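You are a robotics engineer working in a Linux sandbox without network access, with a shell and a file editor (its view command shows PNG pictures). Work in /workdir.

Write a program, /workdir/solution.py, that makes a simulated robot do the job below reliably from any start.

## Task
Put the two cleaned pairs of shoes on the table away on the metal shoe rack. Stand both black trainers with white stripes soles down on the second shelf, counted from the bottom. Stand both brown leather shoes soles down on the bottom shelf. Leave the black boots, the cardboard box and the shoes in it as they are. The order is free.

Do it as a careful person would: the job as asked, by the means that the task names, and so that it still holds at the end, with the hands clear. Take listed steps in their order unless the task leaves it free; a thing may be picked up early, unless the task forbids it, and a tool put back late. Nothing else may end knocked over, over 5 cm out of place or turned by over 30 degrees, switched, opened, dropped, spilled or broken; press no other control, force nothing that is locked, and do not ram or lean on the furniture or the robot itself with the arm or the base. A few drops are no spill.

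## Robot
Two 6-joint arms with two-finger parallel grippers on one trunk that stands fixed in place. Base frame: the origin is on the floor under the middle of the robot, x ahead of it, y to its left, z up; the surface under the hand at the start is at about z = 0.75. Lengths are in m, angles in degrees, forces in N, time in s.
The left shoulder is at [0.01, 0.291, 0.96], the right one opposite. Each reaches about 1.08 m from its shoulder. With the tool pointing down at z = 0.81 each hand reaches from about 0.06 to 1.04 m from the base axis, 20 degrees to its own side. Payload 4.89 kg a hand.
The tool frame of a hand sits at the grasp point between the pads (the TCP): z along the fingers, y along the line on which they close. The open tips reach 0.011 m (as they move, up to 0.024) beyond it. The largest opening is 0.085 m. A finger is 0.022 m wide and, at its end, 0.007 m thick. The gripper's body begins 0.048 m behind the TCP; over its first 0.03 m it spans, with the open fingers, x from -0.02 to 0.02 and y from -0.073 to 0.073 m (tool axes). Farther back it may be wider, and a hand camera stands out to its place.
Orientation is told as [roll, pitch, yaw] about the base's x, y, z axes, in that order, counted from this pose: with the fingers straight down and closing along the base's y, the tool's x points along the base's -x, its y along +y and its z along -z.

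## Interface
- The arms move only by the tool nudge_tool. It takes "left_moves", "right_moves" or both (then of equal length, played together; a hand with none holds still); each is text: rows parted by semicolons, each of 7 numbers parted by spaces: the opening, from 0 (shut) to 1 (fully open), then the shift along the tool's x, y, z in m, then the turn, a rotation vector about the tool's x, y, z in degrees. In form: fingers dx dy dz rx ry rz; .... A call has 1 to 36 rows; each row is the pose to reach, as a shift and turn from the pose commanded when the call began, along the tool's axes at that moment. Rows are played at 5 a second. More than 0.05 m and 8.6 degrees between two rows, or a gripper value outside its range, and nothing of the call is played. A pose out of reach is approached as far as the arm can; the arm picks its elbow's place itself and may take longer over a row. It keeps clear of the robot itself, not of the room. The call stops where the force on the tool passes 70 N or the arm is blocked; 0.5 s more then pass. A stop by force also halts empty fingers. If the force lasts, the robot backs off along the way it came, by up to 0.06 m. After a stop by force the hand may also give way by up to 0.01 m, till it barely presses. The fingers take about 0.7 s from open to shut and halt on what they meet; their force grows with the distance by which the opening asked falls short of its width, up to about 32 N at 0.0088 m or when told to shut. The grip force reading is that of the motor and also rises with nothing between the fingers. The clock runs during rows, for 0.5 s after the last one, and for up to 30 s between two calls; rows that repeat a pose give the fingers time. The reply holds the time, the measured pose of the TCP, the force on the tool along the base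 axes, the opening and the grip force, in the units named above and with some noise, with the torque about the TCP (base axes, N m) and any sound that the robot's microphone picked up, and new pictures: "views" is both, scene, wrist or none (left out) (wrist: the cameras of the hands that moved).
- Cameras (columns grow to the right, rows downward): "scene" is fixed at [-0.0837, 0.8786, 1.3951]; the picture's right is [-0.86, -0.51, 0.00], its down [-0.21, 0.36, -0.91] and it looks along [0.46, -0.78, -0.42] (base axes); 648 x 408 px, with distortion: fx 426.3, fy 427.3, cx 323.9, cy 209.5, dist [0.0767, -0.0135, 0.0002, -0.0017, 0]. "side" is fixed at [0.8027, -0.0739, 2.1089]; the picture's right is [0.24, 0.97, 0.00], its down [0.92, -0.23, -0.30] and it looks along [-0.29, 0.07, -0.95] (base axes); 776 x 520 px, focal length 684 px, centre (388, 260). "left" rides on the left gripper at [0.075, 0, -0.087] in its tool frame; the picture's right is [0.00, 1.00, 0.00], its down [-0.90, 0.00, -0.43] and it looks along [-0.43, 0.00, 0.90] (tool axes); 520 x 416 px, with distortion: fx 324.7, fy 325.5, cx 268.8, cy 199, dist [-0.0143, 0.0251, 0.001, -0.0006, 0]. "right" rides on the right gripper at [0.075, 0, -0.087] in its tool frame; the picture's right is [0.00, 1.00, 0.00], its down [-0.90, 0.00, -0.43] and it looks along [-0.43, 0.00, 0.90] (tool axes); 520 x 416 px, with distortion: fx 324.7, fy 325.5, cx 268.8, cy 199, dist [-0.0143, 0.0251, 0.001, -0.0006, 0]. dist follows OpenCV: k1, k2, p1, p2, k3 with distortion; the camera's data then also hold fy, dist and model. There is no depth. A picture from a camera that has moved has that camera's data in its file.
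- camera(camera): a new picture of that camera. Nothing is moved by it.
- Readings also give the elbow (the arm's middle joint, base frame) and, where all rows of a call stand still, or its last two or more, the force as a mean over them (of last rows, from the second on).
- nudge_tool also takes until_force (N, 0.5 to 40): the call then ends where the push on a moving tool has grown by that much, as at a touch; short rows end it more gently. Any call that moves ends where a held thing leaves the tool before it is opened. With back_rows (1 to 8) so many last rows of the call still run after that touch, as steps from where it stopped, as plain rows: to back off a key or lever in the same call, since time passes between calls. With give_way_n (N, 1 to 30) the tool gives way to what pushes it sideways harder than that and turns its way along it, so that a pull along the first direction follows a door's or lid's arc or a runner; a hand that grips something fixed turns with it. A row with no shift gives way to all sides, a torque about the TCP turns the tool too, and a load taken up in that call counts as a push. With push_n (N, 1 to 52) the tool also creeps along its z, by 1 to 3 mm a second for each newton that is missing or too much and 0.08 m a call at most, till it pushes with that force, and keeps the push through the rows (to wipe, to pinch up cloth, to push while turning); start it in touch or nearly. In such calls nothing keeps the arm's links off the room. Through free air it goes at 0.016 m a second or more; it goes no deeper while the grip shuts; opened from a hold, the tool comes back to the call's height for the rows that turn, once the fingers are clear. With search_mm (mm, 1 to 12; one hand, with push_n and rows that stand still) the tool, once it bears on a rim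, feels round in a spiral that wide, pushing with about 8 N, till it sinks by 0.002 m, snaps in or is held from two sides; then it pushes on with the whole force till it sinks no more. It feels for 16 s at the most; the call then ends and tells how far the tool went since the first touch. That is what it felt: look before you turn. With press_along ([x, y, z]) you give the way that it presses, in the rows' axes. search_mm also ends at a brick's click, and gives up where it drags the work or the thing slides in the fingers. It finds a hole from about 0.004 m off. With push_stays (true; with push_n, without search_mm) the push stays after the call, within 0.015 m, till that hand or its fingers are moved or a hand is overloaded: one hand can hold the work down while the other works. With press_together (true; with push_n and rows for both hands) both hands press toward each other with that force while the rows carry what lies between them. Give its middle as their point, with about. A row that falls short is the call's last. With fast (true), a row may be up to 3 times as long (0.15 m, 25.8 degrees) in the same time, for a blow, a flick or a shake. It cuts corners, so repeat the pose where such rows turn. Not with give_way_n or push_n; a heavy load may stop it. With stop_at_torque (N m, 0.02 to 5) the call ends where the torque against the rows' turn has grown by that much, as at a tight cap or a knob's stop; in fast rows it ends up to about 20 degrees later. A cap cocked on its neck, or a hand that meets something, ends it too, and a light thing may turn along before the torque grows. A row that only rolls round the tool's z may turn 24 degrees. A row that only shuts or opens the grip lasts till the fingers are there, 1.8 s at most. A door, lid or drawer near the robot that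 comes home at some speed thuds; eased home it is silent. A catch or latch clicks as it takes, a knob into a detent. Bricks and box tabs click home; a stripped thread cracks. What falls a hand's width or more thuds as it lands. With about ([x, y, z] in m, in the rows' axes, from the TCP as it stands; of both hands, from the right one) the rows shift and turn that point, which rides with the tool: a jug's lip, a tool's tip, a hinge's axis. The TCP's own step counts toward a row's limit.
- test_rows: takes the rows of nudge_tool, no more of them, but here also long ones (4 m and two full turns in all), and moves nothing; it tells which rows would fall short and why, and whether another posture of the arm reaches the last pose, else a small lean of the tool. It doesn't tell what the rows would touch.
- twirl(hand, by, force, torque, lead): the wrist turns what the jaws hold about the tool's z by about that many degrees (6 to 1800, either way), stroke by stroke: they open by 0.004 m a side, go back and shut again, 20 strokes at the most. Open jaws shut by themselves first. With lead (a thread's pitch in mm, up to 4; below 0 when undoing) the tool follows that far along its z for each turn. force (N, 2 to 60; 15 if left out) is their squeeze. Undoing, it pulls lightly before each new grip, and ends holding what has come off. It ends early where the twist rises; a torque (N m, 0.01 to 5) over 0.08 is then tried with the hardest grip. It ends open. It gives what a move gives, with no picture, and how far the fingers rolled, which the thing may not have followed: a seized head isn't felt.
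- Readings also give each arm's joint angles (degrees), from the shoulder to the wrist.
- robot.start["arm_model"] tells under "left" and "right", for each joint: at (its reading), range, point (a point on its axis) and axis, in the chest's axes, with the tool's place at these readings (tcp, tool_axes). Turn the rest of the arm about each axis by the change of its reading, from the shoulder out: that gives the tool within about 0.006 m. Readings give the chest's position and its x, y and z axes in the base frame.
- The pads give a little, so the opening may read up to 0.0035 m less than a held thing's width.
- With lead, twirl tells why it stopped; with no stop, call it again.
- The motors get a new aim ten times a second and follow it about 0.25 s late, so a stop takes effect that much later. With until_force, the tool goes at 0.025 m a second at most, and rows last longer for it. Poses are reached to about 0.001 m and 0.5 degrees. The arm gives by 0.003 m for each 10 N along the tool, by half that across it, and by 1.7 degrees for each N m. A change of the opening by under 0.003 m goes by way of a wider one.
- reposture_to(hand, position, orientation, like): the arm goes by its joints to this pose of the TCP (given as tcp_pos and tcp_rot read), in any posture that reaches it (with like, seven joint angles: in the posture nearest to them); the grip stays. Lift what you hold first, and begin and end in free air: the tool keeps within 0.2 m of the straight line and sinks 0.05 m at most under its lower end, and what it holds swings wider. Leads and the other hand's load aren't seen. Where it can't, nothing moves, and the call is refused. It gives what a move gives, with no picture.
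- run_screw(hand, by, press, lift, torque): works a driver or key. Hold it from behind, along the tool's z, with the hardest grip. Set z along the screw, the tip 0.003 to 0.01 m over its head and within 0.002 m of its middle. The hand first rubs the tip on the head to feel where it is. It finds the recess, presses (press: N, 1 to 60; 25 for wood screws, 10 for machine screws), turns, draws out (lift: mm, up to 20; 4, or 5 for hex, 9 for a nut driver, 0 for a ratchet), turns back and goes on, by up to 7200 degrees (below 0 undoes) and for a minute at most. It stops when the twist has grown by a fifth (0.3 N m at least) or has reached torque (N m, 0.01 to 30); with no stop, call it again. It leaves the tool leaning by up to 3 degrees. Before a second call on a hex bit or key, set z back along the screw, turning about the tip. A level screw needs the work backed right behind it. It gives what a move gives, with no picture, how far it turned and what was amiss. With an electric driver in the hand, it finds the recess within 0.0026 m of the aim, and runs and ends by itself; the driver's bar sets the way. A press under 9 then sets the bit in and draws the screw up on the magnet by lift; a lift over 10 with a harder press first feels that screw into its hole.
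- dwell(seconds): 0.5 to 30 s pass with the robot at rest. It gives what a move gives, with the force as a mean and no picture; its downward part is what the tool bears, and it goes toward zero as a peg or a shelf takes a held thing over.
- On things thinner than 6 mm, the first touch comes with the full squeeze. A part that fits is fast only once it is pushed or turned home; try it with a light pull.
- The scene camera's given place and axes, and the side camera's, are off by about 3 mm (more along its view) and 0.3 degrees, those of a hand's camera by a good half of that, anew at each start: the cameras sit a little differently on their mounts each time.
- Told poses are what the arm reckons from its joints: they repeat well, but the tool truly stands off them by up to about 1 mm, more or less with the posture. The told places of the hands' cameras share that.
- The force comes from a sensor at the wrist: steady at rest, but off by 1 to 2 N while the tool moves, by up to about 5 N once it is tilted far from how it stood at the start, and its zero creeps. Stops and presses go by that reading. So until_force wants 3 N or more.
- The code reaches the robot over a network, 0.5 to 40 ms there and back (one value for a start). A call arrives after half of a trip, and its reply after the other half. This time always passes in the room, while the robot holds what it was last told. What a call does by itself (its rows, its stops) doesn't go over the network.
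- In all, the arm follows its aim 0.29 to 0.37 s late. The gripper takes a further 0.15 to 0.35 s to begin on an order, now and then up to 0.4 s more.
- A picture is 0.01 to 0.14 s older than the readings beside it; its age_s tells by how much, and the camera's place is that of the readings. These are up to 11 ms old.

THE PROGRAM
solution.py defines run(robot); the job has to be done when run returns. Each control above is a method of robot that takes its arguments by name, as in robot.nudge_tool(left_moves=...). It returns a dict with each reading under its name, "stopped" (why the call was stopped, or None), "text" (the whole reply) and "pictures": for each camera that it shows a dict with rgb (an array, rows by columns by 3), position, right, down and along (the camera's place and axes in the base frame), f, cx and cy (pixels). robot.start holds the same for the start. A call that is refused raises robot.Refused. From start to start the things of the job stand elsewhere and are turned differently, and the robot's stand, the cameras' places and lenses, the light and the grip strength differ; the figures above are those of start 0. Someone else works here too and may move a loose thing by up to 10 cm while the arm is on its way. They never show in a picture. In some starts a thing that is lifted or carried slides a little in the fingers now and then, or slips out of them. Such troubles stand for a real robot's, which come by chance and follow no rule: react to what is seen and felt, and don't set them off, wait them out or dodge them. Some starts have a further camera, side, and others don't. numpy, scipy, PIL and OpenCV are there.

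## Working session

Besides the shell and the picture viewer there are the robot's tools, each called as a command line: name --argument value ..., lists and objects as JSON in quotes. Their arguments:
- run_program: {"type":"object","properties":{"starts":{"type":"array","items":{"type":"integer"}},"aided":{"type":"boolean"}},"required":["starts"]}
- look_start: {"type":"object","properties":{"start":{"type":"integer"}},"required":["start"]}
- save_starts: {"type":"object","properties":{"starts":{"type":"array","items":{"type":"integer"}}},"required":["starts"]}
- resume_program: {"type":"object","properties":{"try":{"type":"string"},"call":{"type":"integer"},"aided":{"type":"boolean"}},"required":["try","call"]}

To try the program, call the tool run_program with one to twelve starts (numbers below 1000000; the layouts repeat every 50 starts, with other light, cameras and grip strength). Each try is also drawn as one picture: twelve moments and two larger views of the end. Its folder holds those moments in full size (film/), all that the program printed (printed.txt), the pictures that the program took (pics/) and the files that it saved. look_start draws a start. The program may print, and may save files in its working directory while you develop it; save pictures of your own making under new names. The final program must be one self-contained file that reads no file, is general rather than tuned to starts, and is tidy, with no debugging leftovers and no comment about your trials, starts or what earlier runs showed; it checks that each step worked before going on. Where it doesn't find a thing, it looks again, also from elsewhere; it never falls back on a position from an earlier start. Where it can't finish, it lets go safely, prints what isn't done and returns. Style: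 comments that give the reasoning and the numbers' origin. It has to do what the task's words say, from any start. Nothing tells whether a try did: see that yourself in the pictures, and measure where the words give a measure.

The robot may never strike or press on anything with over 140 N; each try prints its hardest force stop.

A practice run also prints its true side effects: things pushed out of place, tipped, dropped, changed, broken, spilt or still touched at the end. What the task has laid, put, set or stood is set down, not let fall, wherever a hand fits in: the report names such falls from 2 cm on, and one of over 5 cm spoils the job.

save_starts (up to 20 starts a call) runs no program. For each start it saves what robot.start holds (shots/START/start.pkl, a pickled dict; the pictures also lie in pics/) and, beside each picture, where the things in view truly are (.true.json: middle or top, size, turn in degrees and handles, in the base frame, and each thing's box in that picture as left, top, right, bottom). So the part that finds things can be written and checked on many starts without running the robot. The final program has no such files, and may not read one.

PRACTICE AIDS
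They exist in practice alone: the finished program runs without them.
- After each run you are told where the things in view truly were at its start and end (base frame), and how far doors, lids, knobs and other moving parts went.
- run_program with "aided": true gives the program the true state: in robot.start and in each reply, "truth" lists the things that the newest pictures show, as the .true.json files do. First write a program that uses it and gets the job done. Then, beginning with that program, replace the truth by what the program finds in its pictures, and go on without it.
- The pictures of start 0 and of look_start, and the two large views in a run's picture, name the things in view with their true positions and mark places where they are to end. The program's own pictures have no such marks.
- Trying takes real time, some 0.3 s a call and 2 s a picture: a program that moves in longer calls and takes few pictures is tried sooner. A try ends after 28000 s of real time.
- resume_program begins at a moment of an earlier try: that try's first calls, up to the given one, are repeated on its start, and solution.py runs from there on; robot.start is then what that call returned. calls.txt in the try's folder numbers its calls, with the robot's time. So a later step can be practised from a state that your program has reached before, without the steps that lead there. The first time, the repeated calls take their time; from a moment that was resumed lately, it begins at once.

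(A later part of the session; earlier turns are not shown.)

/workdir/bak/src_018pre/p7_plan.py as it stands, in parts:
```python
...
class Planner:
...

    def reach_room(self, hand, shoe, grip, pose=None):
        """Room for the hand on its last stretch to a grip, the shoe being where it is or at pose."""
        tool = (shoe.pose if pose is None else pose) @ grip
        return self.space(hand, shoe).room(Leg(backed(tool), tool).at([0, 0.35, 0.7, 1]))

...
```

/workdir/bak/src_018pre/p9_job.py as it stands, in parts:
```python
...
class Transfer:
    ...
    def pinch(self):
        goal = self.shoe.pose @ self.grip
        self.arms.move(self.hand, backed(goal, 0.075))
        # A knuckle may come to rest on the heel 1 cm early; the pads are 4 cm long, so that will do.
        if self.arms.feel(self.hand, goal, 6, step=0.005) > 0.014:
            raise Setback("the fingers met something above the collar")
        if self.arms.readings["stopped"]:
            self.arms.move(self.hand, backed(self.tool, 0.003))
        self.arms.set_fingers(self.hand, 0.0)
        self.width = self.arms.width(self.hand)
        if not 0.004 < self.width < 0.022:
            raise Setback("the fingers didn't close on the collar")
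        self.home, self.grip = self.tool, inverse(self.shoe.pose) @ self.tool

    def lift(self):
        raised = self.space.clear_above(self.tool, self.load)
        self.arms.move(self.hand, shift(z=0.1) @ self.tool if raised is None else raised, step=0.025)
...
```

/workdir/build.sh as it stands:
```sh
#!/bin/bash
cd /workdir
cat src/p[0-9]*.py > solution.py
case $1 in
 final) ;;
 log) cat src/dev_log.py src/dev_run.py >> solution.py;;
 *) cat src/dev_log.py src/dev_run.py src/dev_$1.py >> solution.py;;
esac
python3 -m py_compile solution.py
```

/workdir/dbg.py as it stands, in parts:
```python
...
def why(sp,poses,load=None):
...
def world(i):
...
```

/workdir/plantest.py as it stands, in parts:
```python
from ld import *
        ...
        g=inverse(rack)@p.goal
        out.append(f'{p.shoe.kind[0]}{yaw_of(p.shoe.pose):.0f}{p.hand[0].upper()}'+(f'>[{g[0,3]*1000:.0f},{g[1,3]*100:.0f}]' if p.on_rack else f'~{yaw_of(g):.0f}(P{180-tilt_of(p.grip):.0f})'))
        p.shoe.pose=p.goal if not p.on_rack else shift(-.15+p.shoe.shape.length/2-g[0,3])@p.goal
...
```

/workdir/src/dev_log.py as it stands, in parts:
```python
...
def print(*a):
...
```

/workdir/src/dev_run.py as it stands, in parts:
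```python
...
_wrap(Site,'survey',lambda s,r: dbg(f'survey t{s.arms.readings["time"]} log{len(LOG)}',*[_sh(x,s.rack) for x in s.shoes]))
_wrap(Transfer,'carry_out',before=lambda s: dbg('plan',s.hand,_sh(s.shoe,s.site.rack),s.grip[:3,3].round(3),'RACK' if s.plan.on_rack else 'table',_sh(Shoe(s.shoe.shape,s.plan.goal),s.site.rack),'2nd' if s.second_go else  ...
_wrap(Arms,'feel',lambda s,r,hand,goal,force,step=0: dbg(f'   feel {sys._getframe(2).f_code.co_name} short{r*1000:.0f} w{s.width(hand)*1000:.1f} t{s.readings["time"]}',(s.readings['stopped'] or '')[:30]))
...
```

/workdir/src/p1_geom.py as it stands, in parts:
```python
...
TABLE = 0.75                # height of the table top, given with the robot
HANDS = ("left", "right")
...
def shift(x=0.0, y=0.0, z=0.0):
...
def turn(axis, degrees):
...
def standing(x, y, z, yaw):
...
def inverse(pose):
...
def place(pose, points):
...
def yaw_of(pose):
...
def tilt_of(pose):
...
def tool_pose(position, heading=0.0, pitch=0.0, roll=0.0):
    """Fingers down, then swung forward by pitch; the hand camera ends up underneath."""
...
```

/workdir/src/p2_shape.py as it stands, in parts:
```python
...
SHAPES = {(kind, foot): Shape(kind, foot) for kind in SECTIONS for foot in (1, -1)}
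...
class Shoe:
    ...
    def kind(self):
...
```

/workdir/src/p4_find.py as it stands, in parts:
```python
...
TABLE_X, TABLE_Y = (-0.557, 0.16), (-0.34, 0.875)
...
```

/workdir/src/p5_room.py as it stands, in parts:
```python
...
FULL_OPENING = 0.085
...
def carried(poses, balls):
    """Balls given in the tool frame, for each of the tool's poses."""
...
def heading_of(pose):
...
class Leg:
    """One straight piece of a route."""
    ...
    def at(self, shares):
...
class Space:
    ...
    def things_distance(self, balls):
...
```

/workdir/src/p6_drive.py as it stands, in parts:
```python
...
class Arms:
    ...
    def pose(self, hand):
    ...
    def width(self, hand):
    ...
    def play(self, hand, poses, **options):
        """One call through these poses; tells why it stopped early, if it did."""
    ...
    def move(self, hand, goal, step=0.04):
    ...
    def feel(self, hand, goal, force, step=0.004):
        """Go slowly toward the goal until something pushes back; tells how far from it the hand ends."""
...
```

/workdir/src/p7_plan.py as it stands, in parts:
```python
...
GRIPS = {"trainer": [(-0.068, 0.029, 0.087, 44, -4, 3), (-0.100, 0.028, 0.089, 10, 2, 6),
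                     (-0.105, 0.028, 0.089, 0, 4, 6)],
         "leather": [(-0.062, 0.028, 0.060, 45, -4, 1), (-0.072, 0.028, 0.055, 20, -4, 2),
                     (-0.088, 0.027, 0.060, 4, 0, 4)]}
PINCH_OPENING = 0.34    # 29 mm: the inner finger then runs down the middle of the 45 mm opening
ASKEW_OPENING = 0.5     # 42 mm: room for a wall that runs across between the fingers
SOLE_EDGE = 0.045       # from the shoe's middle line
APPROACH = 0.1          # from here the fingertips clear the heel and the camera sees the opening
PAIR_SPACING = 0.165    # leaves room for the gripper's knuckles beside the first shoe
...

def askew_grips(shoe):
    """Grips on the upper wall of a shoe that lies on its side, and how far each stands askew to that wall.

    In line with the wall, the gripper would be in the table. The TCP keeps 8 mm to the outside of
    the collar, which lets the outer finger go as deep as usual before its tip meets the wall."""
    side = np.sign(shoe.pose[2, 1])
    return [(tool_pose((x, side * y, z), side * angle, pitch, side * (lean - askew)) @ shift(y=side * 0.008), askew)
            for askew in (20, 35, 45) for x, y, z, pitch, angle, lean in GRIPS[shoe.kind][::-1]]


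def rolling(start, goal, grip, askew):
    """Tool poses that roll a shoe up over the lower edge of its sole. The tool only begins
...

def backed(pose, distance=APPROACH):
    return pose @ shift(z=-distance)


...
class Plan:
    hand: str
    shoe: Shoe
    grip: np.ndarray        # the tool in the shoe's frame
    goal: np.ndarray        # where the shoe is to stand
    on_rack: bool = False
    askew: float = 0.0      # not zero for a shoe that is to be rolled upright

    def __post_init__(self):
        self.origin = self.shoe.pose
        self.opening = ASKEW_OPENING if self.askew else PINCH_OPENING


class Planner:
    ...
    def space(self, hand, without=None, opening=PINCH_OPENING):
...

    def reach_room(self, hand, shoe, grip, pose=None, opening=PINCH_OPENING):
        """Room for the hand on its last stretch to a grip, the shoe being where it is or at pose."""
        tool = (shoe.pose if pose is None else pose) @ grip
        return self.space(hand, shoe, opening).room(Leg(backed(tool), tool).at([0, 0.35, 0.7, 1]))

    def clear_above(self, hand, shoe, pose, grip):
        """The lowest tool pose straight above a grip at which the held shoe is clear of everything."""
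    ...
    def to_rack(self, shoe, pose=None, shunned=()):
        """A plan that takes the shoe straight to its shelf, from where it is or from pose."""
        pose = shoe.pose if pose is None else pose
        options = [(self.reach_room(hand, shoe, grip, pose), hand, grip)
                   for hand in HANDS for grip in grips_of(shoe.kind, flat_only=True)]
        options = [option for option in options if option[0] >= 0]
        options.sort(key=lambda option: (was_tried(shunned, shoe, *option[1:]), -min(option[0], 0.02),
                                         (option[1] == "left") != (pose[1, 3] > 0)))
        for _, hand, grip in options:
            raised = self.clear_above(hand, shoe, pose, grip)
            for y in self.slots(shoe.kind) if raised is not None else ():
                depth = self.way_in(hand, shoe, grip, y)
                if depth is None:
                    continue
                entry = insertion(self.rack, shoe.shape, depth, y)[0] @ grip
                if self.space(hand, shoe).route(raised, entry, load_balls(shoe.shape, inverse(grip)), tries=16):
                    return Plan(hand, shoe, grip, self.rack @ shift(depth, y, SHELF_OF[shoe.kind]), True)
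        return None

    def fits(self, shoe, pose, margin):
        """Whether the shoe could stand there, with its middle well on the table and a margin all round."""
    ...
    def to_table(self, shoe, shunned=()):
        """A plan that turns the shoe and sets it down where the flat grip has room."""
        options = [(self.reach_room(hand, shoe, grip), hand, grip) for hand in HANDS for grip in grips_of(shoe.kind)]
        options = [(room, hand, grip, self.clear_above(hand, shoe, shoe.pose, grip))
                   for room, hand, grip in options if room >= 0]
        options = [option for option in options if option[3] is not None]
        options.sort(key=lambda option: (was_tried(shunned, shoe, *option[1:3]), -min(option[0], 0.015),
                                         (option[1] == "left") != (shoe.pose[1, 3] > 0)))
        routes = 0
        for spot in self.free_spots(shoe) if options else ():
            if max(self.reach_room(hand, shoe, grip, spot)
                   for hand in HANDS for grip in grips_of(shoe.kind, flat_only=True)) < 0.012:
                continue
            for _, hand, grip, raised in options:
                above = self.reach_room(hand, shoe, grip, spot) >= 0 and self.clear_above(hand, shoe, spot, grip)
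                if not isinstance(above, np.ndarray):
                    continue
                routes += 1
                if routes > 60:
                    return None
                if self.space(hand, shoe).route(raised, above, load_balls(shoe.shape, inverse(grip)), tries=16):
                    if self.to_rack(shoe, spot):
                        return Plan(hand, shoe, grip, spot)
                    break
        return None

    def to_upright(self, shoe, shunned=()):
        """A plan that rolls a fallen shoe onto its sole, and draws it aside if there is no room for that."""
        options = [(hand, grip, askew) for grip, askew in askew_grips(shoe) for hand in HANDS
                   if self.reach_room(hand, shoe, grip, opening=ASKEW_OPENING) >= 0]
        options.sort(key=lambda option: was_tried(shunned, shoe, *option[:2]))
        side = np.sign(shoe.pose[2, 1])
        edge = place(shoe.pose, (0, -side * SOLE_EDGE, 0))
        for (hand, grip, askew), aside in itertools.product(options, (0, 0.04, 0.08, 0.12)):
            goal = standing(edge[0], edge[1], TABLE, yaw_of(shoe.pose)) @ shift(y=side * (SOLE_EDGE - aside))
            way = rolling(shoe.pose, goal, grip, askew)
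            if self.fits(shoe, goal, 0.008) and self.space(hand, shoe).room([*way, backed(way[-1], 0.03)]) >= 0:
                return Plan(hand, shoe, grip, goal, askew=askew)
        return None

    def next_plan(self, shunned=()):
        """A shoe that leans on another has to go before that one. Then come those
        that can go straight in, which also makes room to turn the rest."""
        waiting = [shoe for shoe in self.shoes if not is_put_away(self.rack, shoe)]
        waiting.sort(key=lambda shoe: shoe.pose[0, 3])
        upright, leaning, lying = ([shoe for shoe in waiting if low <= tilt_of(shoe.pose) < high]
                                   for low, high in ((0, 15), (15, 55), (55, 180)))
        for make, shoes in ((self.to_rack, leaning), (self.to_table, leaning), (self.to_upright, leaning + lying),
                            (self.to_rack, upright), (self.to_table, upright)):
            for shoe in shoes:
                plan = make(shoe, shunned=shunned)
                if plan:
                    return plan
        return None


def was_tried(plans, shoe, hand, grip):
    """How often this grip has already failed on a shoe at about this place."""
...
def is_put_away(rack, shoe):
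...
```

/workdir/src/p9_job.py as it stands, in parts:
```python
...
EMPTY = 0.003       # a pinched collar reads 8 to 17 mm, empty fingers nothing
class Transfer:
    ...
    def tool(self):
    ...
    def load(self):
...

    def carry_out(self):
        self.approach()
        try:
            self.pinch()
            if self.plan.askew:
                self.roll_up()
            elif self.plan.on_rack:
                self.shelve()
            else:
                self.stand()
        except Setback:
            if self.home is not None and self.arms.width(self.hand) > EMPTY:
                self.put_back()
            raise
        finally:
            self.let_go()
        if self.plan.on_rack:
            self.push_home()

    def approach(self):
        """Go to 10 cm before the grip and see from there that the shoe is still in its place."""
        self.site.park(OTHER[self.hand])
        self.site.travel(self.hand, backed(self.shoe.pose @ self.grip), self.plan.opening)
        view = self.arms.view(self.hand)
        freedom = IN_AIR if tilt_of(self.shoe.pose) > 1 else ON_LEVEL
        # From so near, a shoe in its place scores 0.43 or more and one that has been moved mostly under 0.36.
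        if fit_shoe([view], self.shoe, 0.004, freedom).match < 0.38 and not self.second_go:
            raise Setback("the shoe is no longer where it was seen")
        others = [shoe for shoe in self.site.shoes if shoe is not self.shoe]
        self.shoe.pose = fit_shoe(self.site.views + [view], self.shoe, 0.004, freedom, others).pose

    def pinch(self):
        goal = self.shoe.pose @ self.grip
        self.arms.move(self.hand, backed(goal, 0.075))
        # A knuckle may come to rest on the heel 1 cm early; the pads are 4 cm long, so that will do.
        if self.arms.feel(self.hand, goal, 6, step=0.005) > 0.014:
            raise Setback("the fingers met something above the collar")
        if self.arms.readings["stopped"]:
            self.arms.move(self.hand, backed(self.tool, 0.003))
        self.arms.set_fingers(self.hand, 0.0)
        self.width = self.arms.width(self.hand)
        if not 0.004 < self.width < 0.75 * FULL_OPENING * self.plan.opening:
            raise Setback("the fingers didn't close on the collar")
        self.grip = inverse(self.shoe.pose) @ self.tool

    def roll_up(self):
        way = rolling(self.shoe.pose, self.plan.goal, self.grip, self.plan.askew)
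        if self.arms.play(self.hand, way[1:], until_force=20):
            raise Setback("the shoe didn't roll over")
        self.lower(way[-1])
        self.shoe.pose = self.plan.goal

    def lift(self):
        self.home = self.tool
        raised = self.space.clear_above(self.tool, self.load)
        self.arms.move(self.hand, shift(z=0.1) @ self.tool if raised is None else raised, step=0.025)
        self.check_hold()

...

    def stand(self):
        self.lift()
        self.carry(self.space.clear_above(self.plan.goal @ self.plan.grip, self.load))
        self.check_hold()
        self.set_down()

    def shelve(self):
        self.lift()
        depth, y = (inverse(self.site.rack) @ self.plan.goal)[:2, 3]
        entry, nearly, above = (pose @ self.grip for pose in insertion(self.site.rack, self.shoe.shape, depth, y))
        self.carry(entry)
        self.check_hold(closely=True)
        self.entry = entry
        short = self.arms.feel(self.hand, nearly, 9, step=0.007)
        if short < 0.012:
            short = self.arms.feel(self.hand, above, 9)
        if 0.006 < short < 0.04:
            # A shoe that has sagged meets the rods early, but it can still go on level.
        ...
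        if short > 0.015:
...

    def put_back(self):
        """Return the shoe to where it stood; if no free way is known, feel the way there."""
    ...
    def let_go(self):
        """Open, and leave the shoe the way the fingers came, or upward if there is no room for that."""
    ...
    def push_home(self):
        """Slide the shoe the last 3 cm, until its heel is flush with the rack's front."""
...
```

```bash
cd /workdir && cat > t2.py <<'E'
from dbg import *
import sys,time
for r in sys.argv[1:]:
    rack,S=pickle.load(open(f'/tmp/{r}.pkl','rb')); S=[Shoe(SHAPES[k,f],p) for k,f,p in S]
    P=Planner(rack,S); shoe=[s for s in S if tilt_of(s.pose)>55][0]
    side=np.sign(shoe.pose[2,1]); edge=place(shoe.pose,(0,-side*SOLE_EDGE,0)); print(r,side,place(inverse(rack),edge).round(3))
    for aside in (0,.04,.08,.12):
        goal=standing(edge[0],edge[1],TABLE,yaw_of(shoe.pose))@shift(y=side*(SOLE_EDGE-aside)); print(aside,P.fits(shoe,goal,.008),(inverse(rack)@goal)[:3,3].round(3))
    goal=standing(edge[0],edge[1],TABLE,yaw_of(shoe.pose))@shift(y=side*(SOLE_EDGE-.04))
    for a in (35,45,60):
        for x,y,z,pitch,angle,lean in GRIPS[shoe.kind][::-1]+[(-.1,.028,.089,-15,2,6)]:
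            for flip in (0,180):
                g=tool_pose((x,side*y,z),side*angle,pitch,side*(lean-a))@shift(y=side*.008)
                w=rolling(shoe.pose,goal,g,a)@turn('z',flip); g=g@turn('z',flip)
                print('  ',a,pitch,flip,why(P.space('left',shoe,ASKEW_OPENING),Leg(backed(shoe.pose@g),shoe.pose@g).at([0,.35,.7,1])),'|',why(P.space('left',shoe),w))
E
timeout 300 python3 t2.py 017_start22 017_start29 | cut -c1-200
```

```text
017_start22 -1.0 [-0.423  0.316  0.764]
0 False [-0.406  0.275  0.75 ]
0.04 False [-0.421  0.311  0.75 ]
0.08 False [-0.437  0.348  0.75 ]
0.12 True [-0.452  0.385  0.75 ]
   35 0 0 ['0.011 F0 hand[ 0.     0.037 -0.034]', '0.05 S0 hand[ 0.082  0.    -0.098]'] | ['-0.039 trainer0 hand[ 0.    -0.021  0.011]', '0.016 F0 hand[ 0.     0.043 -0.048]']
   35 0 180 ['0.011 F0 hand[ 0.    -0.037 -0.034]', '0.018 F15 hand[ 0.082  0.    -0.098]'] | joint [-24.  -7. 151. 146.  60. 175.]
   35 10 0 ['0.011 F0 hand[ 0.     0.037 -0.034]', '0.036 S0 hand[ 0.082  0.    -0.098]'] | ['-0.045 trainer0 hand[ 0.    -0.021  0.011]', '0.017 F0 hand[ 0.     0.03  -0.034]']
   35 10 180 ['0.011 F0 hand[ 0.    -0.037 -0.034]', '0.025 F15 hand[ 0.082  0.    -0.098]'] | joint [-32.  -8. 159. 158.  52. 174.]
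   35 44 0 joint [-147.   nan   nan   nan   81.  -99.] | joint [-84.  64. 175. 182.  21. -70.]
   35 44 180 joint [-147.   nan   nan   nan   81.   81.] | joint [-84.  64. 175. 182.  21. 110.]
   35 -15 0 ['0.002 F0 hand[ 0.     0.054 -0.068]', '0.02 F15 hand[-0.043  0.    -0.113]'] | ['-0.046 trainer0 hand[ 0.    -0.021 -0.015]', '0.005 F0 hand[ 0.     0.05  -0.068]']
   35 -15 180 ['-0.008 F15 hand[ 0.082  0.    -0.098]', '0.002 F0 hand[ 0.    -0.054 -0.068]'] | joint [-20.   1. 138. 124.  64. 174.]
   45 0 0 ['0.011 F0 hand[0.    0.028 0.011]', '0.056 self '] | ['-0.039 trainer0 hand[ 0.    -0.021  0.011]', '0.018 F0 hand[0.    0.021 0.011]']
   45 0 180 ['0.011 F0 hand[ 0.    -0.028  0.011]', '0.028 F15 hand[ 0.082  0.    -0.098]'] | joint [-27.  -7. 152. 145.  56. 172.]
   45 10 0 ['0.012 F0 hand[0.    0.028 0.011]', '0.027 self '] | ['-0.045 trainer0 hand[ 0.    -0.021  0.011]', '0.018 F0 hand[0.    0.021 0.011]']
   45 10 180 ['0.012 F0 hand[ 0.    -0.028  0.011]', '0.034 F15 hand[ 0.082  0.    -0.098]'] | joint [-32.  -7. 159. 159.  52. 174.]
   45 44 0 joint [nan nan nan nan nan nan] | joint [-81.  nan  nan  nan  22. -55.]
   45 44 180 joint [nan nan nan nan nan nan] | joint [-81.  nan  nan  nan  22. 125.]
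   45 -15 0 ['0.011 F0 hand[0.    0.028 0.011]', '0.031 F15 hand[-0.043  0.    -0.113]'] | ['-0.046 trainer0 hand[ 0.    -0.021 -0.015]', '0.018 F0 hand[0.    0.021 0.011]']
   45 -15 180 ['0.009 F15 hand[ 0.082  0.    -0.098]', '0.011 F0 hand[ 0.    -0.028  0.011]'] | joint [-20.   1. 138. 125.  64. 174.]
   60 0 0 ['0.012 F0 hand[0.    0.028 0.011]', '0.026 self '] | ['-0.038 trainer0 hand[ 0.    -0.021  0.011]', '0.017 F0 hand[0.    0.021 0.011]']
   60 0 180 ['0.012 F0 hand[ 0.    -0.028  0.011]', '0.049 F15 hand[ 0.082  0.    -0.098]'] | joint [-28.  -7. 153. 147.  56. 173.]
   60 10 0 joint [-66.   4. 163. 136.  43. -55.] | joint [-66.   4. 163. 136.  43. -55.]
   60 10 180 joint [-66.   4. 163. 136.  43. 125.] | joint [-66.   4. 163. 136.  43. 125.]
   60 44 0 joint [nan nan nan nan nan nan] | joint [ -72. -203.  177.  -24.   28.  -29.]
   60 44 180 joint [nan nan nan nan nan nan] | joint [ -72. -203.  177.  -24.   28.  151.]
   60 -15 0 ['0.012 F0 hand[0.    0.028 0.011]', '0.052 trainer0 hand[ 0.    -0.028  0.011]'] | ['-0.045 trainer0 hand[ 0.    -0.021 -0.015]', '0.017 F0 hand[0.    0.021 0.011]']
   60 -15 180 ['0.012 F0 hand[ 0.    -0.028  0.011]', '0.036 F15 hand[ 0.082  0.    -0.098]'] | joint [-20.   1. 138. 126.  64. 174.]
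017_start29 -1.0 [-0.329  0.311  0.767]
0 False [-0.341  0.267  0.75 ]
0.04 True [-0.33   0.306  0.75 ]
0.08 False [-0.32   0.344  0.75 ]
0.12 False [-0.309  0.383  0.75 ]
   35 0 0 ['-0.035 F15 hand[ 0.082  0.    -0.098]', '-0.026 F13 arm25'] | ['-0.035 F15 hand[ 0.082  0.    -0.098]', '-0.016 F13 arm26']
   35 0 180 ['-0.027 F13 hand[ 0.082  0.    -0.098]', '-0.026 F15 hand[-0.043  0.    -0.092]'] | ['-0.027 F13 hand[ 0.082  0.    -0.098]', '-0.026 F15 hand[-0.043  0.    -0.092]']
   35 10 0 ['-0.037 F15 hand[ 0.082  0.    -0.098]', '-0.001 F0 hand[ 0.     0.054 -0.068]'] | ['-0.037 F15 hand[ 0.082  0.    -0.098]', '0.002 F0 hand[ 0.     0.05  -0.068]']
   35 10 180 ['-0.036 F15 hand[ 0.     0.    -0.125]', '-0.024 F13 hand[ 0.082  0.    -0.098]'] | ['-0.036 F15 hand[ 0.     0.    -0.125]', '-0.02 F13 hand[ 0.082  0.    -0.098]']
   35 44 0 joint [-46.  37. 115.  95.  21. -69.] | joint [-43.  38. 116. 103.  18. -63.]
   35 44 180 joint [-46.  37. 115.  95.  21. 111.] | joint [-43.  38. 116. 103.  18. 117.]
   35 -15 0 ['-0.075 F13 arm24', '-0.068 F11 arm25'] | ['-0.087 F13 arm26', '-0.04 F14 arm26']
   35 -15 180 ['-0.075 F13 arm24', '-0.068 F11 arm25'] | ['-0.087 F13 arm26', '-0.04 F14 arm26']
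   45 0 0 ['-0.019 F13 arm26', '-0.019 F15 hand[ 0.082  0.    -0.098]'] | ['-0.019 F15 hand[ 0.082  0.    -0.098]', '-0.007 F13 arm26']
   45 0 180 ['-0.045 F13 hand[ 0.082  0.    -0.098]', '-0.019 F15 hand[ 0.    -0.018 -0.095]'] | ['-0.026 F13 hand[ 0.082  0.    -0.098]', '-0.019 F15 hand[ 0.    -0.018 -0.095]']
   45 10 0 ['-0.029 F15 hand[ 0.     0.018 -0.095]', '0.012 F0 hand[ 0.     0.054 -0.068]'] | ['-0.029 F15 hand[ 0.     0.018 -0.095]', '0.016 F0 hand[ 0.     0.05  -0.068]']
   45 10 180 ['-0.029 F15 hand[ 0.    -0.018 -0.095]', '-0.022 F13 hand[ 0.082  0.    -0.098]'] | ['-0.029 F15 hand[ 0.    -0.018 -0.095]', '-0.018 F13 hand[ 0.082  0.    -0.098]']
   45 44 0 joint [-42.  36. 121. 125.  22. -52.] | joint [-42.  36. 121. 125.  22. -52.]
   45 44 180 joint [-42.  36. 121. 125.  22. 128.] | joint [-42.  36. 121. 125.  22. 128.]
   45 -15 0 ['-0.086 F13 arm25', '-0.059 F11 arm25'] | ['-0.081 F13 arm26', '-0.041 F14 arm26']
   45 -15 180 ['-0.086 F13 arm25', '-0.059 F11 arm25'] | ['-0.081 F13 arm26', '-0.041 F14 arm26']
   60 0 0 ['-0.01 F15 hand[ 0.     0.037 -0.034]', '0.008 F13 hand[-0.043  0.    -0.113]'] | ['-0.011 F15 hand[ 0.     0.05  -0.068]', '0.011 F13 arm26']
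   60 0 180 ['-0.033 F13 hand[ 0.082  0.    -0.098]', '-0.01 F15 hand[ 0.    -0.037 -0.034]'] | ['-0.021 F13 hand[ 0.082  0.    -0.098]', '-0.011 F15 hand[ 0.    -0.05  -0.068]']
   60 10 0 ['-0.016 F15 hand[ 0.     0.054 -0.068]', '0.015 F0 hand[0.    0.028 0.011]'] | ['-0.017 F15 hand[ 0.     0.05  -0.068]', '0.02 F0 hand[0.    0.021 0.011]']
   60 10 180 ['-0.016 F15 hand[ 0.    -0.054 -0.068]', '-0.013 F13 hand[ 0.082  0.    -0.098]'] | ['-0.017 F15 hand[ 0.    -0.05  -0.068]', '-0.013 F13 hand[ 0.082  0.    -0.098]']
   60 44 0 ['-0.034 F15 hand[ 0.     0.054 -0.068]', '0.02 F0 hand[0.    0.028 0.011]'] | ['-0.012 F15 hand[ 0.     0.018 -0.095]', '0.025 F0 hand[0.    0.021 0.011]']
   60 44 180 ['-0.034 F15 hand[ 0.    -0.054 -0.068]', '0.015 F13 hand[ 0.082  0.    -0.098]'] | ['-0.012 F15 hand[ 0.    -0.018 -0.095]', '0.015 F13 hand[ 0.082  0.    -0.098]']
   60 -15 0 ['-0.069 F14 arm26', '-0.055 F13 arm27'] | ['-0.05 F13 arm25', '-0.03 F14 arm26']
   60 -15 180 ['-0.069 F14 arm26', '-0.055 F13 arm27'] | ['-0.05 F13 arm25', '-0.03 F14 arm26']
```

```bash
cd /workdir && cp -r src bak/src_askew
python3 - <<'E'
import re
p=open('src/p7_plan.py').read()
a=p.index('def askew_grips'); b=p.index('def backed')
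p=p[:a]+'''def rolling(shoe, heading):
    """For a shoe on its side: where it will stand, and the tool poses that roll it there.

    The shut fingertips, 24 mm beyond the TCP, bear on the upper edge of the sole and follow it
    round the lower edge. From four fifths of the way on, the shoe settles by its own weight."""
    side = np.sign(shoe.pose[2, 1])
    lower, upper = (0.02, -side * SOLE_EDGE, 0), (0.02, side * SOLE_EDGE, 0.015)
    x, y, _ = place(shoe.pose, lower)
    goal = standing(x, y, TABLE, yaw_of(shoe.pose)) @ shift(*-np.array(lower))
    return goal, np.array([tool_pose(place(pose, upper) + (0, 0, 0.024), heading)
                           for pose in Leg(shoe.pose, goal, lower, 0).at(np.linspace(0, 0.8, 30))])


'''+p[b:]
p=p.replace('''ASKEW_OPENING = 0.5     # 42 mm: room for a wall that runs across between the fingers
SOLE_EDGE = 0.045       # from the shoe's middle line
''','''SOLE_EDGE = 0.047       # from the shoe's middle line, just ahead of its waist
''')
p=p.replace('''    on_rack: bool = False
    askew: float = 0.0      # not zero for a shoe that is to be rolled upright

    def __post_init__(self):
        self.origin = self.shoe.pose
        self.opening = ASKEW_OPENING if self.askew else PINCH_OPENING
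''','''    task: str               # "shelve", "turn" or "roll up"

    def __post_init__(self):
        self.origin = self.shoe.pose
''')
p=p.replace("pose=None, opening=PINCH_OPENING):","pose=None):").replace("self.space(hand, shoe, opening).room(Leg(backed","self.space(hand, shoe).room(Leg(backed")
p=p.replace("Plan(hand, shoe, grip, spot)",'Plan(hand, shoe, grip, spot, "turn")').replace("SHELF_OF[shoe.kind]), True)",'SHELF_OF[shoe.kind]), "shelve")')
a=p.index('    def to_upright'); b=p.index('    def next_plan')
p=p[:a]+'''    def to_upright(self, shoe, shunned=()):
        """A plan that rolls a shoe from its side onto its sole."""
        plans = []
        for hand, heading in itertools.product(HANDS, (0, 45, -45, 90, -90, 135, -135)):
            goal, way = rolling(shoe, heading)
            room = self.space(hand, shoe, 0.0).room([backed(way[0]), *way, backed(way[-1])])
            if room >= 0 and self.fits(shoe, goal, 0.0):
                plans.append((min(room, 0.02), Plan(hand, shoe, inverse(shoe.pose) @ way[0], goal, "roll up")))
        plans.sort(key=lambda each: (was_tried(shunned, shoe, each[1].hand, each[1].grip), -each[0]))
        return plans[0][1] if plans else None

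'''+p[b:]
p=p.replace("(self.to_upright, leaning + lying),\n                            (self.to_rack, upright), (self.to_table, upright)):","(self.to_rack, upright),\n                            (self.to_upright, lying), (self.to_table, upright)):")
open('src/p7_plan.py','w').write(p)

p=open('src/p9_job.py').read()
a=p.index('    def carry_out'); b=p.index('    def approach')
p=p[:a]+'''    def carry_out(self):
        if self.plan.task == "roll up":
            self.approach(0.0)
            self.roll_up()
            return
        self.approach(PINCH_OPENING)
        try:
            self.pinch()
            self.lift()
            if self.plan.task == "shelve":
                self.shelve()
            else:
                self.stand()
        except Setback:
            if self.home is not None and self.arms.width(self.hand) > EMPTY:
                self.put_back()
            raise
        finally:
            self.let_go()
        if self.plan.task == "shelve":
            self.push_home()

'''+p[b:]
p=p.replace("def approach(self):","def approach(self, opening):").replace("self.grip), self.plan.opening)","self.grip), opening)")
p=p.replace("0.75 * FULL_OPENING * self.plan.opening","0.022")
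a=p.index('        self.grip = inverse(self.shoe.pose) @ self.tool\n\n    def roll_up'); b=p.index('        raised = self.space.clear_above(self.tool, self.load)')
p=p[:a]+'''        self.home, self.grip = self.tool, inverse(self.shoe.pose) @ self.tool

    def lift(self):
'''+p[b:]
p=p.replace("    def stand(self):\n        self.lift()\n","    def stand(self):\n").replace("    def shelve(self):\n        self.lift()\n","    def shelve(self):\n")
p=p.replace('''    def pinch(self):''','''    def roll_up(self):
        """Rolling the shoe takes a pull of about 2 N, for which a push of 6 N gives friction enough."""
        goal, way = rolling(self.shoe, heading_of(self.tool))
        self.arms.move(self.hand, backed(way[0], 0.03))
        self.arms.feel(self.hand, backed(way[0], -0.015), 4, step=0.002)
        if self.arms.readings["stopped"]:
            self.arms.play(self.hand, shift(z=self.tool[2, 3] - way[0, 2, 3]) @ way[1:], push_n=6)
            self.shoe.pose = goal
        self.arms.move(self.hand, backed(self.tool), step=0.015)

    def pinch(self):''')
open('src/p9_job.py','w').write(p)
p=open('src/dev_run.py').read()
p=p.replace("'RACK' if s.plan.on_rack else 'table'","s.plan.task")
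open('src/dev_run.py','w').write(p)
p=open('plantest.py').read().replace("p.on_rack","(p.task=='shelve')")
open('plantest.py','w').write(p)
E
cat > t2.py <<'E'
from dbg import *
import sys,time
for r in sys.argv[1:]:
    rack,S=pickle.load(open(f'/tmp/{r}.pkl','rb')); S=[Shoe(SHAPES[k,f],p) for k,f,p in S]
    shoe=[s for s in S if tilt_of(s.pose)>55][0]
    for SS in (S,[shoe]):
        P=Planner(rack,SS); p=P.to_upright(shoe); print(r,p and (p.hand,(inverse(rack)@p.goal)[:3,3].round(3),heading_of(shoe.pose@p.grip)))
    print((inverse(rack)@rolling(shoe,0)[1])[::4,:3,3].round(3))
E
timeout 300 python3 t2.py 017_start22 017_start29; tail -5 runs/017_start29/calls.txt; tail -3 runs/017_start22/calls.txt; cat runs/017_start29/dbg.txt | tail -8 | cut -c1-200
```

```text
017_start22 None
017_start22 ('left', array([-0.405,  0.272,  0.75 ]), np.float64(2.8839800722222077e-15))
[[-0.426  0.358  0.874]
 [-0.418  0.341  0.878]
 [-0.41   0.324  0.88 ]
 [-0.402  0.306  0.877]
 [-0.395  0.289  0.87 ]
 [-0.387  0.274  0.86 ]
 [-0.381  0.26   0.846]
 [-0.375  0.249  0.829]]
017_start29 None
017_start29 ('left', array([-0.341,  0.265,  0.75 ]), np.float64(45.0))
[[-0.303  0.346  0.876]
 [-0.308  0.328  0.881]
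 [-0.313  0.31   0.882]
 [-0.318  0.291  0.879]
 [-0.322  0.272  0.872]
 [-0.326  0.255  0.861]
 [-0.329  0.241  0.847]
 [-0.332  0.228  0.83 ]]
129 259.3 s camera
130 262.2 s nudge_tool
131 262.2 s camera
132 269.4 s nudge_tool
133 273.9 s nudge_tool
132 271.4 s camera
133 278.1 s nudge_tool
134 282.1 s nudge_tool
   feel pinch short1 w29.1 t230.9 
   closed w13.6 g22.7
   hold w13.6
DROP trainer [-0.36  0.19  1.07]
TRUTH t[-448.  128.  811.] yaw13.0 tilt0; t[-310.  383.  795.] yaw-15.0 tilt103; l[-504. -136.  792.] yaw90.0 tilt0; l[-301. -224.  792.] yaw0.0 tilt0;
!! Not done: 0 of 2 trainers are on the second shelf.
!! Not done: 0 of 2 leather shoes are on the bottom shelf.
wall 1092 cpu 5 {'nudge_tool': 980, 'camera': 50} pics 35
```

```bash
cd /workdir && ./build.sh log
```

```text
(no output)
```

resume_program --try "017_start29" --call 133

```text
start 29: the program ran to its end; ended at 829 s after 199 calls; force stops 0; side effects: black was dropped, not set down; picture: runs/018_start29/film.png
truly, at the start (base frame, m): black trainer middle [0.705, 0.194, 0.811], turned 79.0 degrees; second rack shelf top [0.998, 0.023, 1.046], turned -90.0 degrees; black trainer middle [0.519, 0.38, 0.811], turned -58.0 degrees; leather shoe middle [0.492, -0.114, 0.792], turned 90.0 degrees; bottom rack shelf top [0.998, 0.023, 0.871], turned -90.0 degrees; leather shoe middle [0.695, -0.202, 0.792], turned 0.0 degrees
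truly, at the end (base frame, m): black trainer middle [0.991, 0.224, 1.107], turned 6.0 degrees; second rack shelf top [0.998, 0.023, 1.046], turned -90.0 degrees; black trainer middle [0.989, 0.062, 1.107], turned 3.0 degrees; leather shoe middle [0.977, -0.189, 0.913], turned -1.0 degrees; bottom rack shelf top [0.998, 0.023, 0.871], turned -90.0 degrees; leather shoe middle [0.978, -0.044, 0.913], turned 0.0 degrees
truly, parts that move: front box flap turns from -245 (shut) to 0 (open) degrees: 0.1 at the start, 0.1 to 0.2 on the way, 0.2 at the end; right box flap turns from -255 (shut) to 0 (open) degrees: 0.1 at the start, 0.1 to 2.7 on the way, 2.7 at the end; scrubber handle turns from 0 (shut) to 80 (open) degrees: 14.9 at the start, 14.9 to 14.9 on the way, 14.9 at the end; back box flap turns from -95 (shut) to 0 (open) degrees: 0.1 at the start, 0.1 to 0.1 on the way, 0.1 at the end
```

```bash
cd /workdir; cat runs/018_start29/dbg.txt | cut -c1-200
```

```text
rack [0.996 0.021] -0.2
survey t311.7 log10 t-1(-450,126,750|13 m0.65) l-1(-301,-225,750|-0 m0.60) l+1(-505,-137,750|90 m0.59) t+1(-329,324,810|-15 tilt107 m0.60)
plan left t-1(-450,126,750|13 m0.65) [-0.068  0.029  0.087] shelve t-1(-50,192,1046|0 m0.00) 
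   approach n1 m0.69 heel[0 1 0] toe[0 1 0] log10
   approach n5 m0.65 heel[0 1 0] toe[0 0 0] log10
   feel pinch short1 w29.1 t338.0 
   closed w10.9 g22.4
   hold w10.9
   hold w10.9
   see_load n1 m0.76 heel[ 6 -8  1] toe[ 6 10  4] log11
   feel shelve short1 w10.9 t365.1 
   feel shelve short1 w10.9 t368.1 
   feel lower short14 w10.9 t370.1 stopped in row 7 (left hand): 
   feel push_home short1 w21.6 t381.9 
survey t403.5 log18 t-1(-8,201,1046|6 m0.68) l-1(-301,-225,750|-1 m0.59) l+1(-505,-137,750|90 m0.57) t+1(-329,324,810|-15 tilt107 m0.60)
plan left t+1(-329,324,810|-15 tilt107 m0.60) [ 0.021 -0.07   0.008] roll up t+1(-343,265,750|-15 m0.00) 
   approach n1 m0.60 heel[-1  2  3] toe[-1  2  2] log18
   approach n5 m0.58 heel[-1  3  2] toe[-1  1  1] log18
   feel roll_up short23 w0.0 t427.9 stopped in row 14 (left hand):
survey t459.1 log25 t-1(-8,201,1046|6 m0.71) t+1(-333,272,750|-5 m0.66) l-1(-301,-225,750|-1 m0.59) l+1(-505,-137,750|90 m0.57)
plan left t+1(-333,272,750|-5 m0.66) [-0.068  0.029  0.087] shelve t+1(-50,36,1046|0 m0.00) 
   approach n1 m0.67 heel[-1  1  0] toe[-1 -1  0] log25
   approach n5 m0.66 heel[0 0 0] toe[0 0 0] log25
   feel pinch short1 w28.5 t476.7 
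   closed w13.6 g22.8
   hold w13.6
   hold w13.6
   see_load n1 m0.74 heel[ 2 -5  0] toe[ 2  2 -2] log26
   feel shelve short1 w13.6 t503.2 
   feel shelve short0 w13.6 t506.1 
   feel lower short15 w13.6 t508.1 stopped in row 7 (left hand): 
   feel push_home short1 w21.1 t519.6 
survey t541.0 log33 t-1(-7,200,1046|6 m0.67) t+1(-10,38,1046|3 m0.68) l-1(-301,-225,750|-1 m0.61) l+1(-506,-137,750|90 m0.57)
plan right l+1(-506,-137,750|90 m0.57) [-0.072  0.028  0.055] turn l+1(-385,-80,750|0 m0.00) 
   approach n1 m0.64 heel[ 1 -2  0] toe[ 1 -5  0] log33
   approach n5 m0.57 heel[ 0 -1  0] toe[0 1 0] log33
   feel pinch short0 w29.1 t560.6 
   closed w11.2 g22.2
   hold w11.2
   hold w11.2
   feel lower short15 w11.2 t574.6 stopped in row 24 (right hand)
survey t609.2 log40 t-1(-7,201,1046|6 m0.65) t+1(-10,39,1046|3 m0.69) l-1(-301,-225,750|-1 m0.63) l+1(-389,-91,750|-6 m0.58)
plan right l+1(-389,-91,750|-6 m0.58) [-0.062  0.028  0.06 ] shelve l+1(-55,-208,871|0 m0.00) 
   approach n1 m0.49 heel[0 1 0] toe[0 1 0] log40
   approach n5 m0.56 heel[0 0 0] toe[0 0 0] log40
   feel pinch short1 w28.5 t629.8 
   closed w16.3 g22.4
   hold w16.3
   hold w14.7
   see_load n1 m0.66 heel[-4  1 12] toe[-4  0  6] log41
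   feel shelve short1 w14.4 t662.0 
   feel shelve short1 w14.4 t665.3 
   feel lower short16 w14.4 t667.1 stopped in row 6 (right hand):
   feel push_home short1 w21.1 t678.5 
survey t725.7 log50 t-1(-7,200,1046|6 m0.67) t+1(-10,38,1046|3 m0.70) l+1(-17,-211,871|-0 m0.67) l-1(-301,-226,750|-1 m0.59)
plan right l-1(-301,-226,750|-1 m0.59) [-0.062  0.028  0.06 ] shelve l-1(-55,-66,871|0 m0.00) 
   approach n1 m0.54 heel[-1  0  0] toe[-1  0  0] log50
   approach n5 m0.57 heel[0 0 0] toe[0 0 0] log50
   feel pinch short0 w29.1 t744.2 
   closed w12.8 g23.1
   hold w12.0
   hold w12.0
   see_load n1 m0.59 heel[ 0 -5  0] toe[0 2 1] log51
   feel shelve short1 w12.0 t773.3 
   feel shelve short0 w12.0 t776.9 
   feel lower short16 w12.0 t778.9 stopped in row 7 (right hand):
   feel push_home short1 w21.6 t790.7 
survey t823.5 log56 t-1(-7,201,1046|6 m0.67) t+1(-9,38,1046|3 m0.71) l+1(-17,-211,871|-1 m0.70) l-1(-18,-65,871|0 m0.67)
!! Done: 2 of 2 trainers are on the second shelf.
!! Done: 2 of 2 leather shoes are on the bottom shelf.
wall 2939 cpu 46 {'nudge_tool': 2814, 'camera': 81} pics 56
```

View /workdir/runs/018_start29/film.png

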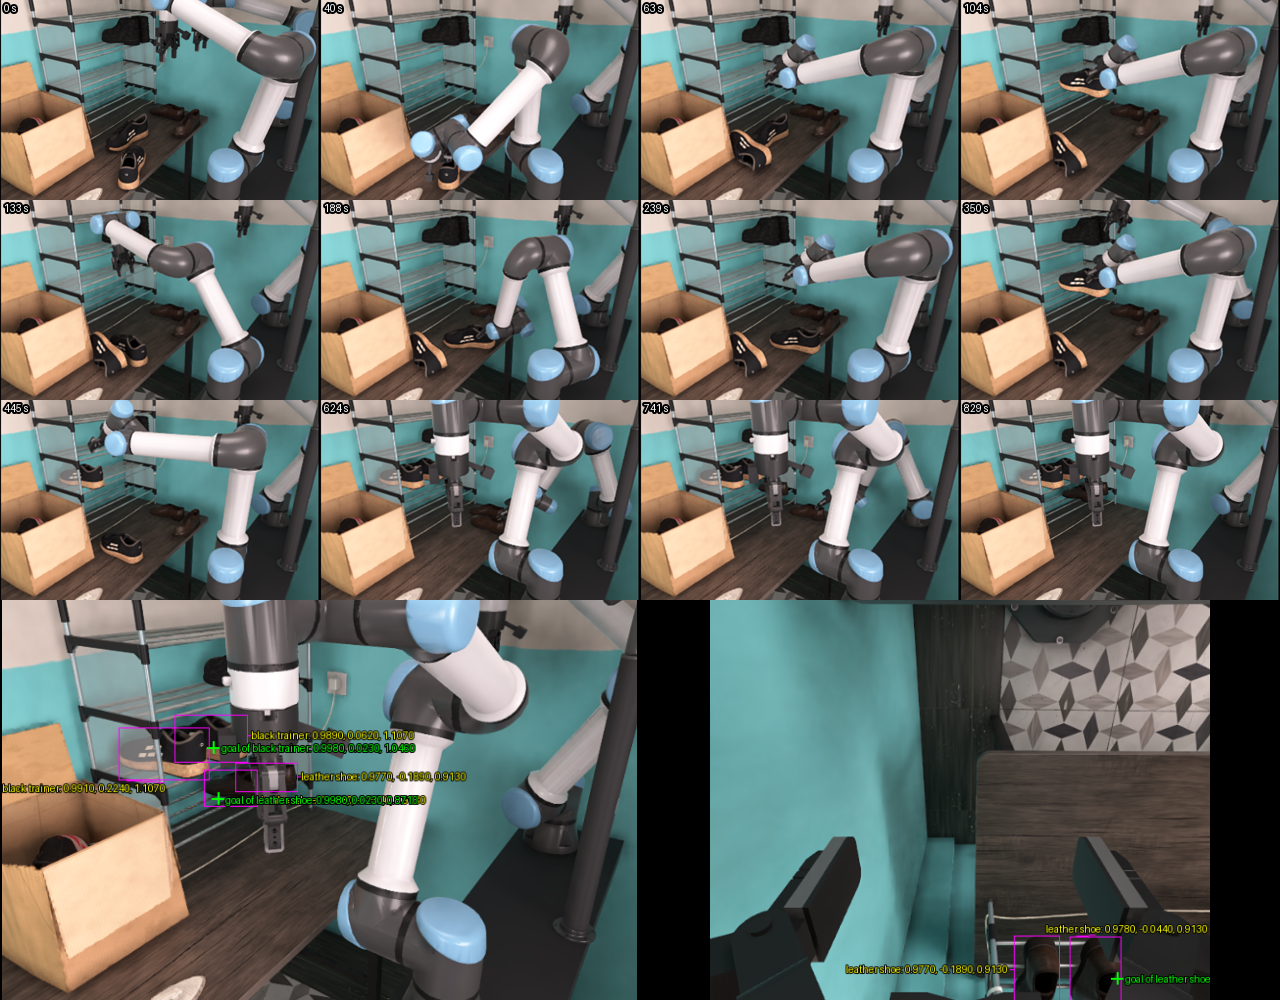

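```bash
cd /workdir && cat > plantest2.py <<'E'
from dbg import *
import time,sys,signal
def alarm(*a): raise TimeoutError
signal.signal(signal.SIGALRM,alarm)
def moved(seed):
    rng=np.random.default_rng(seed); rack,shoes=world(seed%30); P=Planner(rack,shoes)
    for s in shoes: s.shape=SHAPES[s.kind,int(rng.choice([1,-1]))]
    for _ in range(500):
        s=shoes[rng.integers(4)]; a=rng.uniform(0,6.28); d=rng.uniform(.05,.1)
        pose=shift(d*np.cos(a),d*np.sin(a))@s.pose@turn('z',rng.uniform(-15,15))
        x,y=(inverse(rack)@pose)[:2,3]
        out=np.column_stack([s.shape.hull,np.full(len(s.shape.hull),.003)])
        if P.space('left',s).things_distance(carried((shift(z=.005)@pose)[None],out))[0]>=0 and x>TABLE_X[0]+.03 and y>TABLE_Y[0]+.04:
            s.pose=pose; break
    return rack,shoes
if __name__=='__main__':
  for i in range(int(sys.argv[1]),int(sys.argv[2]),2):
    rack,shoes=moved(i); out=[];t0=time.time(); signal.alarm(100)
    try:
      for k in range(12):
        p=Planner(rack,shoes).next_plan()
        if not p: break
        g=inverse(rack)@p.goal; R=p.task=='shelve'
        out.append(f'{p.shoe.kind[0]}{yaw_of(p.shoe.pose):.0f}{p.hand[0].upper()}'+(f'>[{g[1,3]*100:.0f}]' if R else f'~{yaw_of(g):.0f}(P{180-tilt_of(p.grip):.0f})'))
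        p.shoe.pose=p.goal if not R else shift(-.15+p.shoe.shape.length/2-g[0,3])@p.goal
    except TimeoutError: out.append('TIMEOUT')
    signal.alarm(0)
    left=[f'{s.kind[0]}{((inverse(rack)@s.pose)[:2,3]*1000).round()} {yaw_of(s.pose):.0f}' for s in shoes if not is_put_away(rack,s)]
    print(i,'BAD' if left else 'OK ',f'{time.time()-t0:.0f}s X{rack[0,3]:.2f}',' '.join(out),*left,flush=True)
E
export OMP_NUM_THREADS=1 OPENBLAS_NUM_THREADS=1
(timeout 560 python3 plantest2.py 0 120 > p0.txt 2>&1 & timeout 560 python3 plantest2.py 1 120 > p1.txt 2>&1; wait); cat p0.txt p1.txt | grep -c OK; grep -h -v OK p0.txt p1.txt; cat p0.txt p1.txt | awk '{print $3}' | sort -n | tail -8 | tr '\n' ' '
```

```text
102
14 BAD 1s X1.00 t71L>[19] l0R>[-4] l177R~0(P20) l0R>[-21] t[-199.   63.] -88
16 BAD 0s X1.00 t86L>[19] l4R>[-4] l0R>[-21] t[-160.   96.] -90
26 BAD 0s X1.00 t148L>[19] l-129L>[-4] l0R>[-21] t[-186.  107.] -64
30 BAD 1s X0.80 l0R>[-4] t146L~0(P12) l-111R>[-21] t0R>[3] t[-251.  211.] -79
34 BAD 1s X1.00 l0R>[-4] l0R>[-21] t-158L~0(P12) t0L>[19] t[-201.   39.] -89
64 BAD 1s X1.00 l0R>[-4] l0R>[-21] t-158L~0(P12) t0L>[19] t[-189.   96.] -100
66 BAD 0s X0.95 l0R>[-4] t-100L>[19] l0R>[-21] t[-168.  205.] -77
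102 BAD 1s X1.05 l-7R>[-4] t-157L~-60(P6) t-60L>[19] t-76L~0(P6) t0L>[3] l[-242. -275.] 15
108 BAD 1s X1.00 t162R>[3] l89R~0(P20) l0R>[-21] l0R>[-4] t[-262.  212.] -89
116 BAD 0s X1.00 t148L>[19] l-129L>[-4] l0R>[-21] t[-153.  139.] -73
1 BAD 0s X1.00 t38L>[19] l-84L>[-4] l0R>[-21] t[-163.  141.] -78
17 BAD 2s X0.85 l88R~0(P20) l0R>[-4] l0L>[12] t-76R~0(P12) t0L>[19] t[-510.  458.] -5
27 BAD 1s X1.00 t85L>[19] l90R~0(P20) l0R>[-4] l0R>[-21] t[-225.  143.] -97
37 BAD 0s X1.00 t127R>[3] l0R>[-21] l0R>[-4] t[-172.  155.] -85
59 BAD 1s X1.00 t-58L>[19] l90R~0(P20) l0R>[-4] l0R>[-21] t[-273.  223.] 91
73 BAD 1s X0.95 l0R>[-4] l0R>[-21] t-36L~20(P12) t20L>[19] t[-164.  156.] -90
99 BAD 0s X0.95 t72L>[19] l0R>[-4] l0R>[-21] t[-192.  163.] 86
101 BAD 2s X1.00 t0L>[19] l-71R>[-4] t-76L~0(P6) t0L>[3] l[-257. -275.] 14
5s 5s 5s 6s 7s 7s 9s 11s 
```

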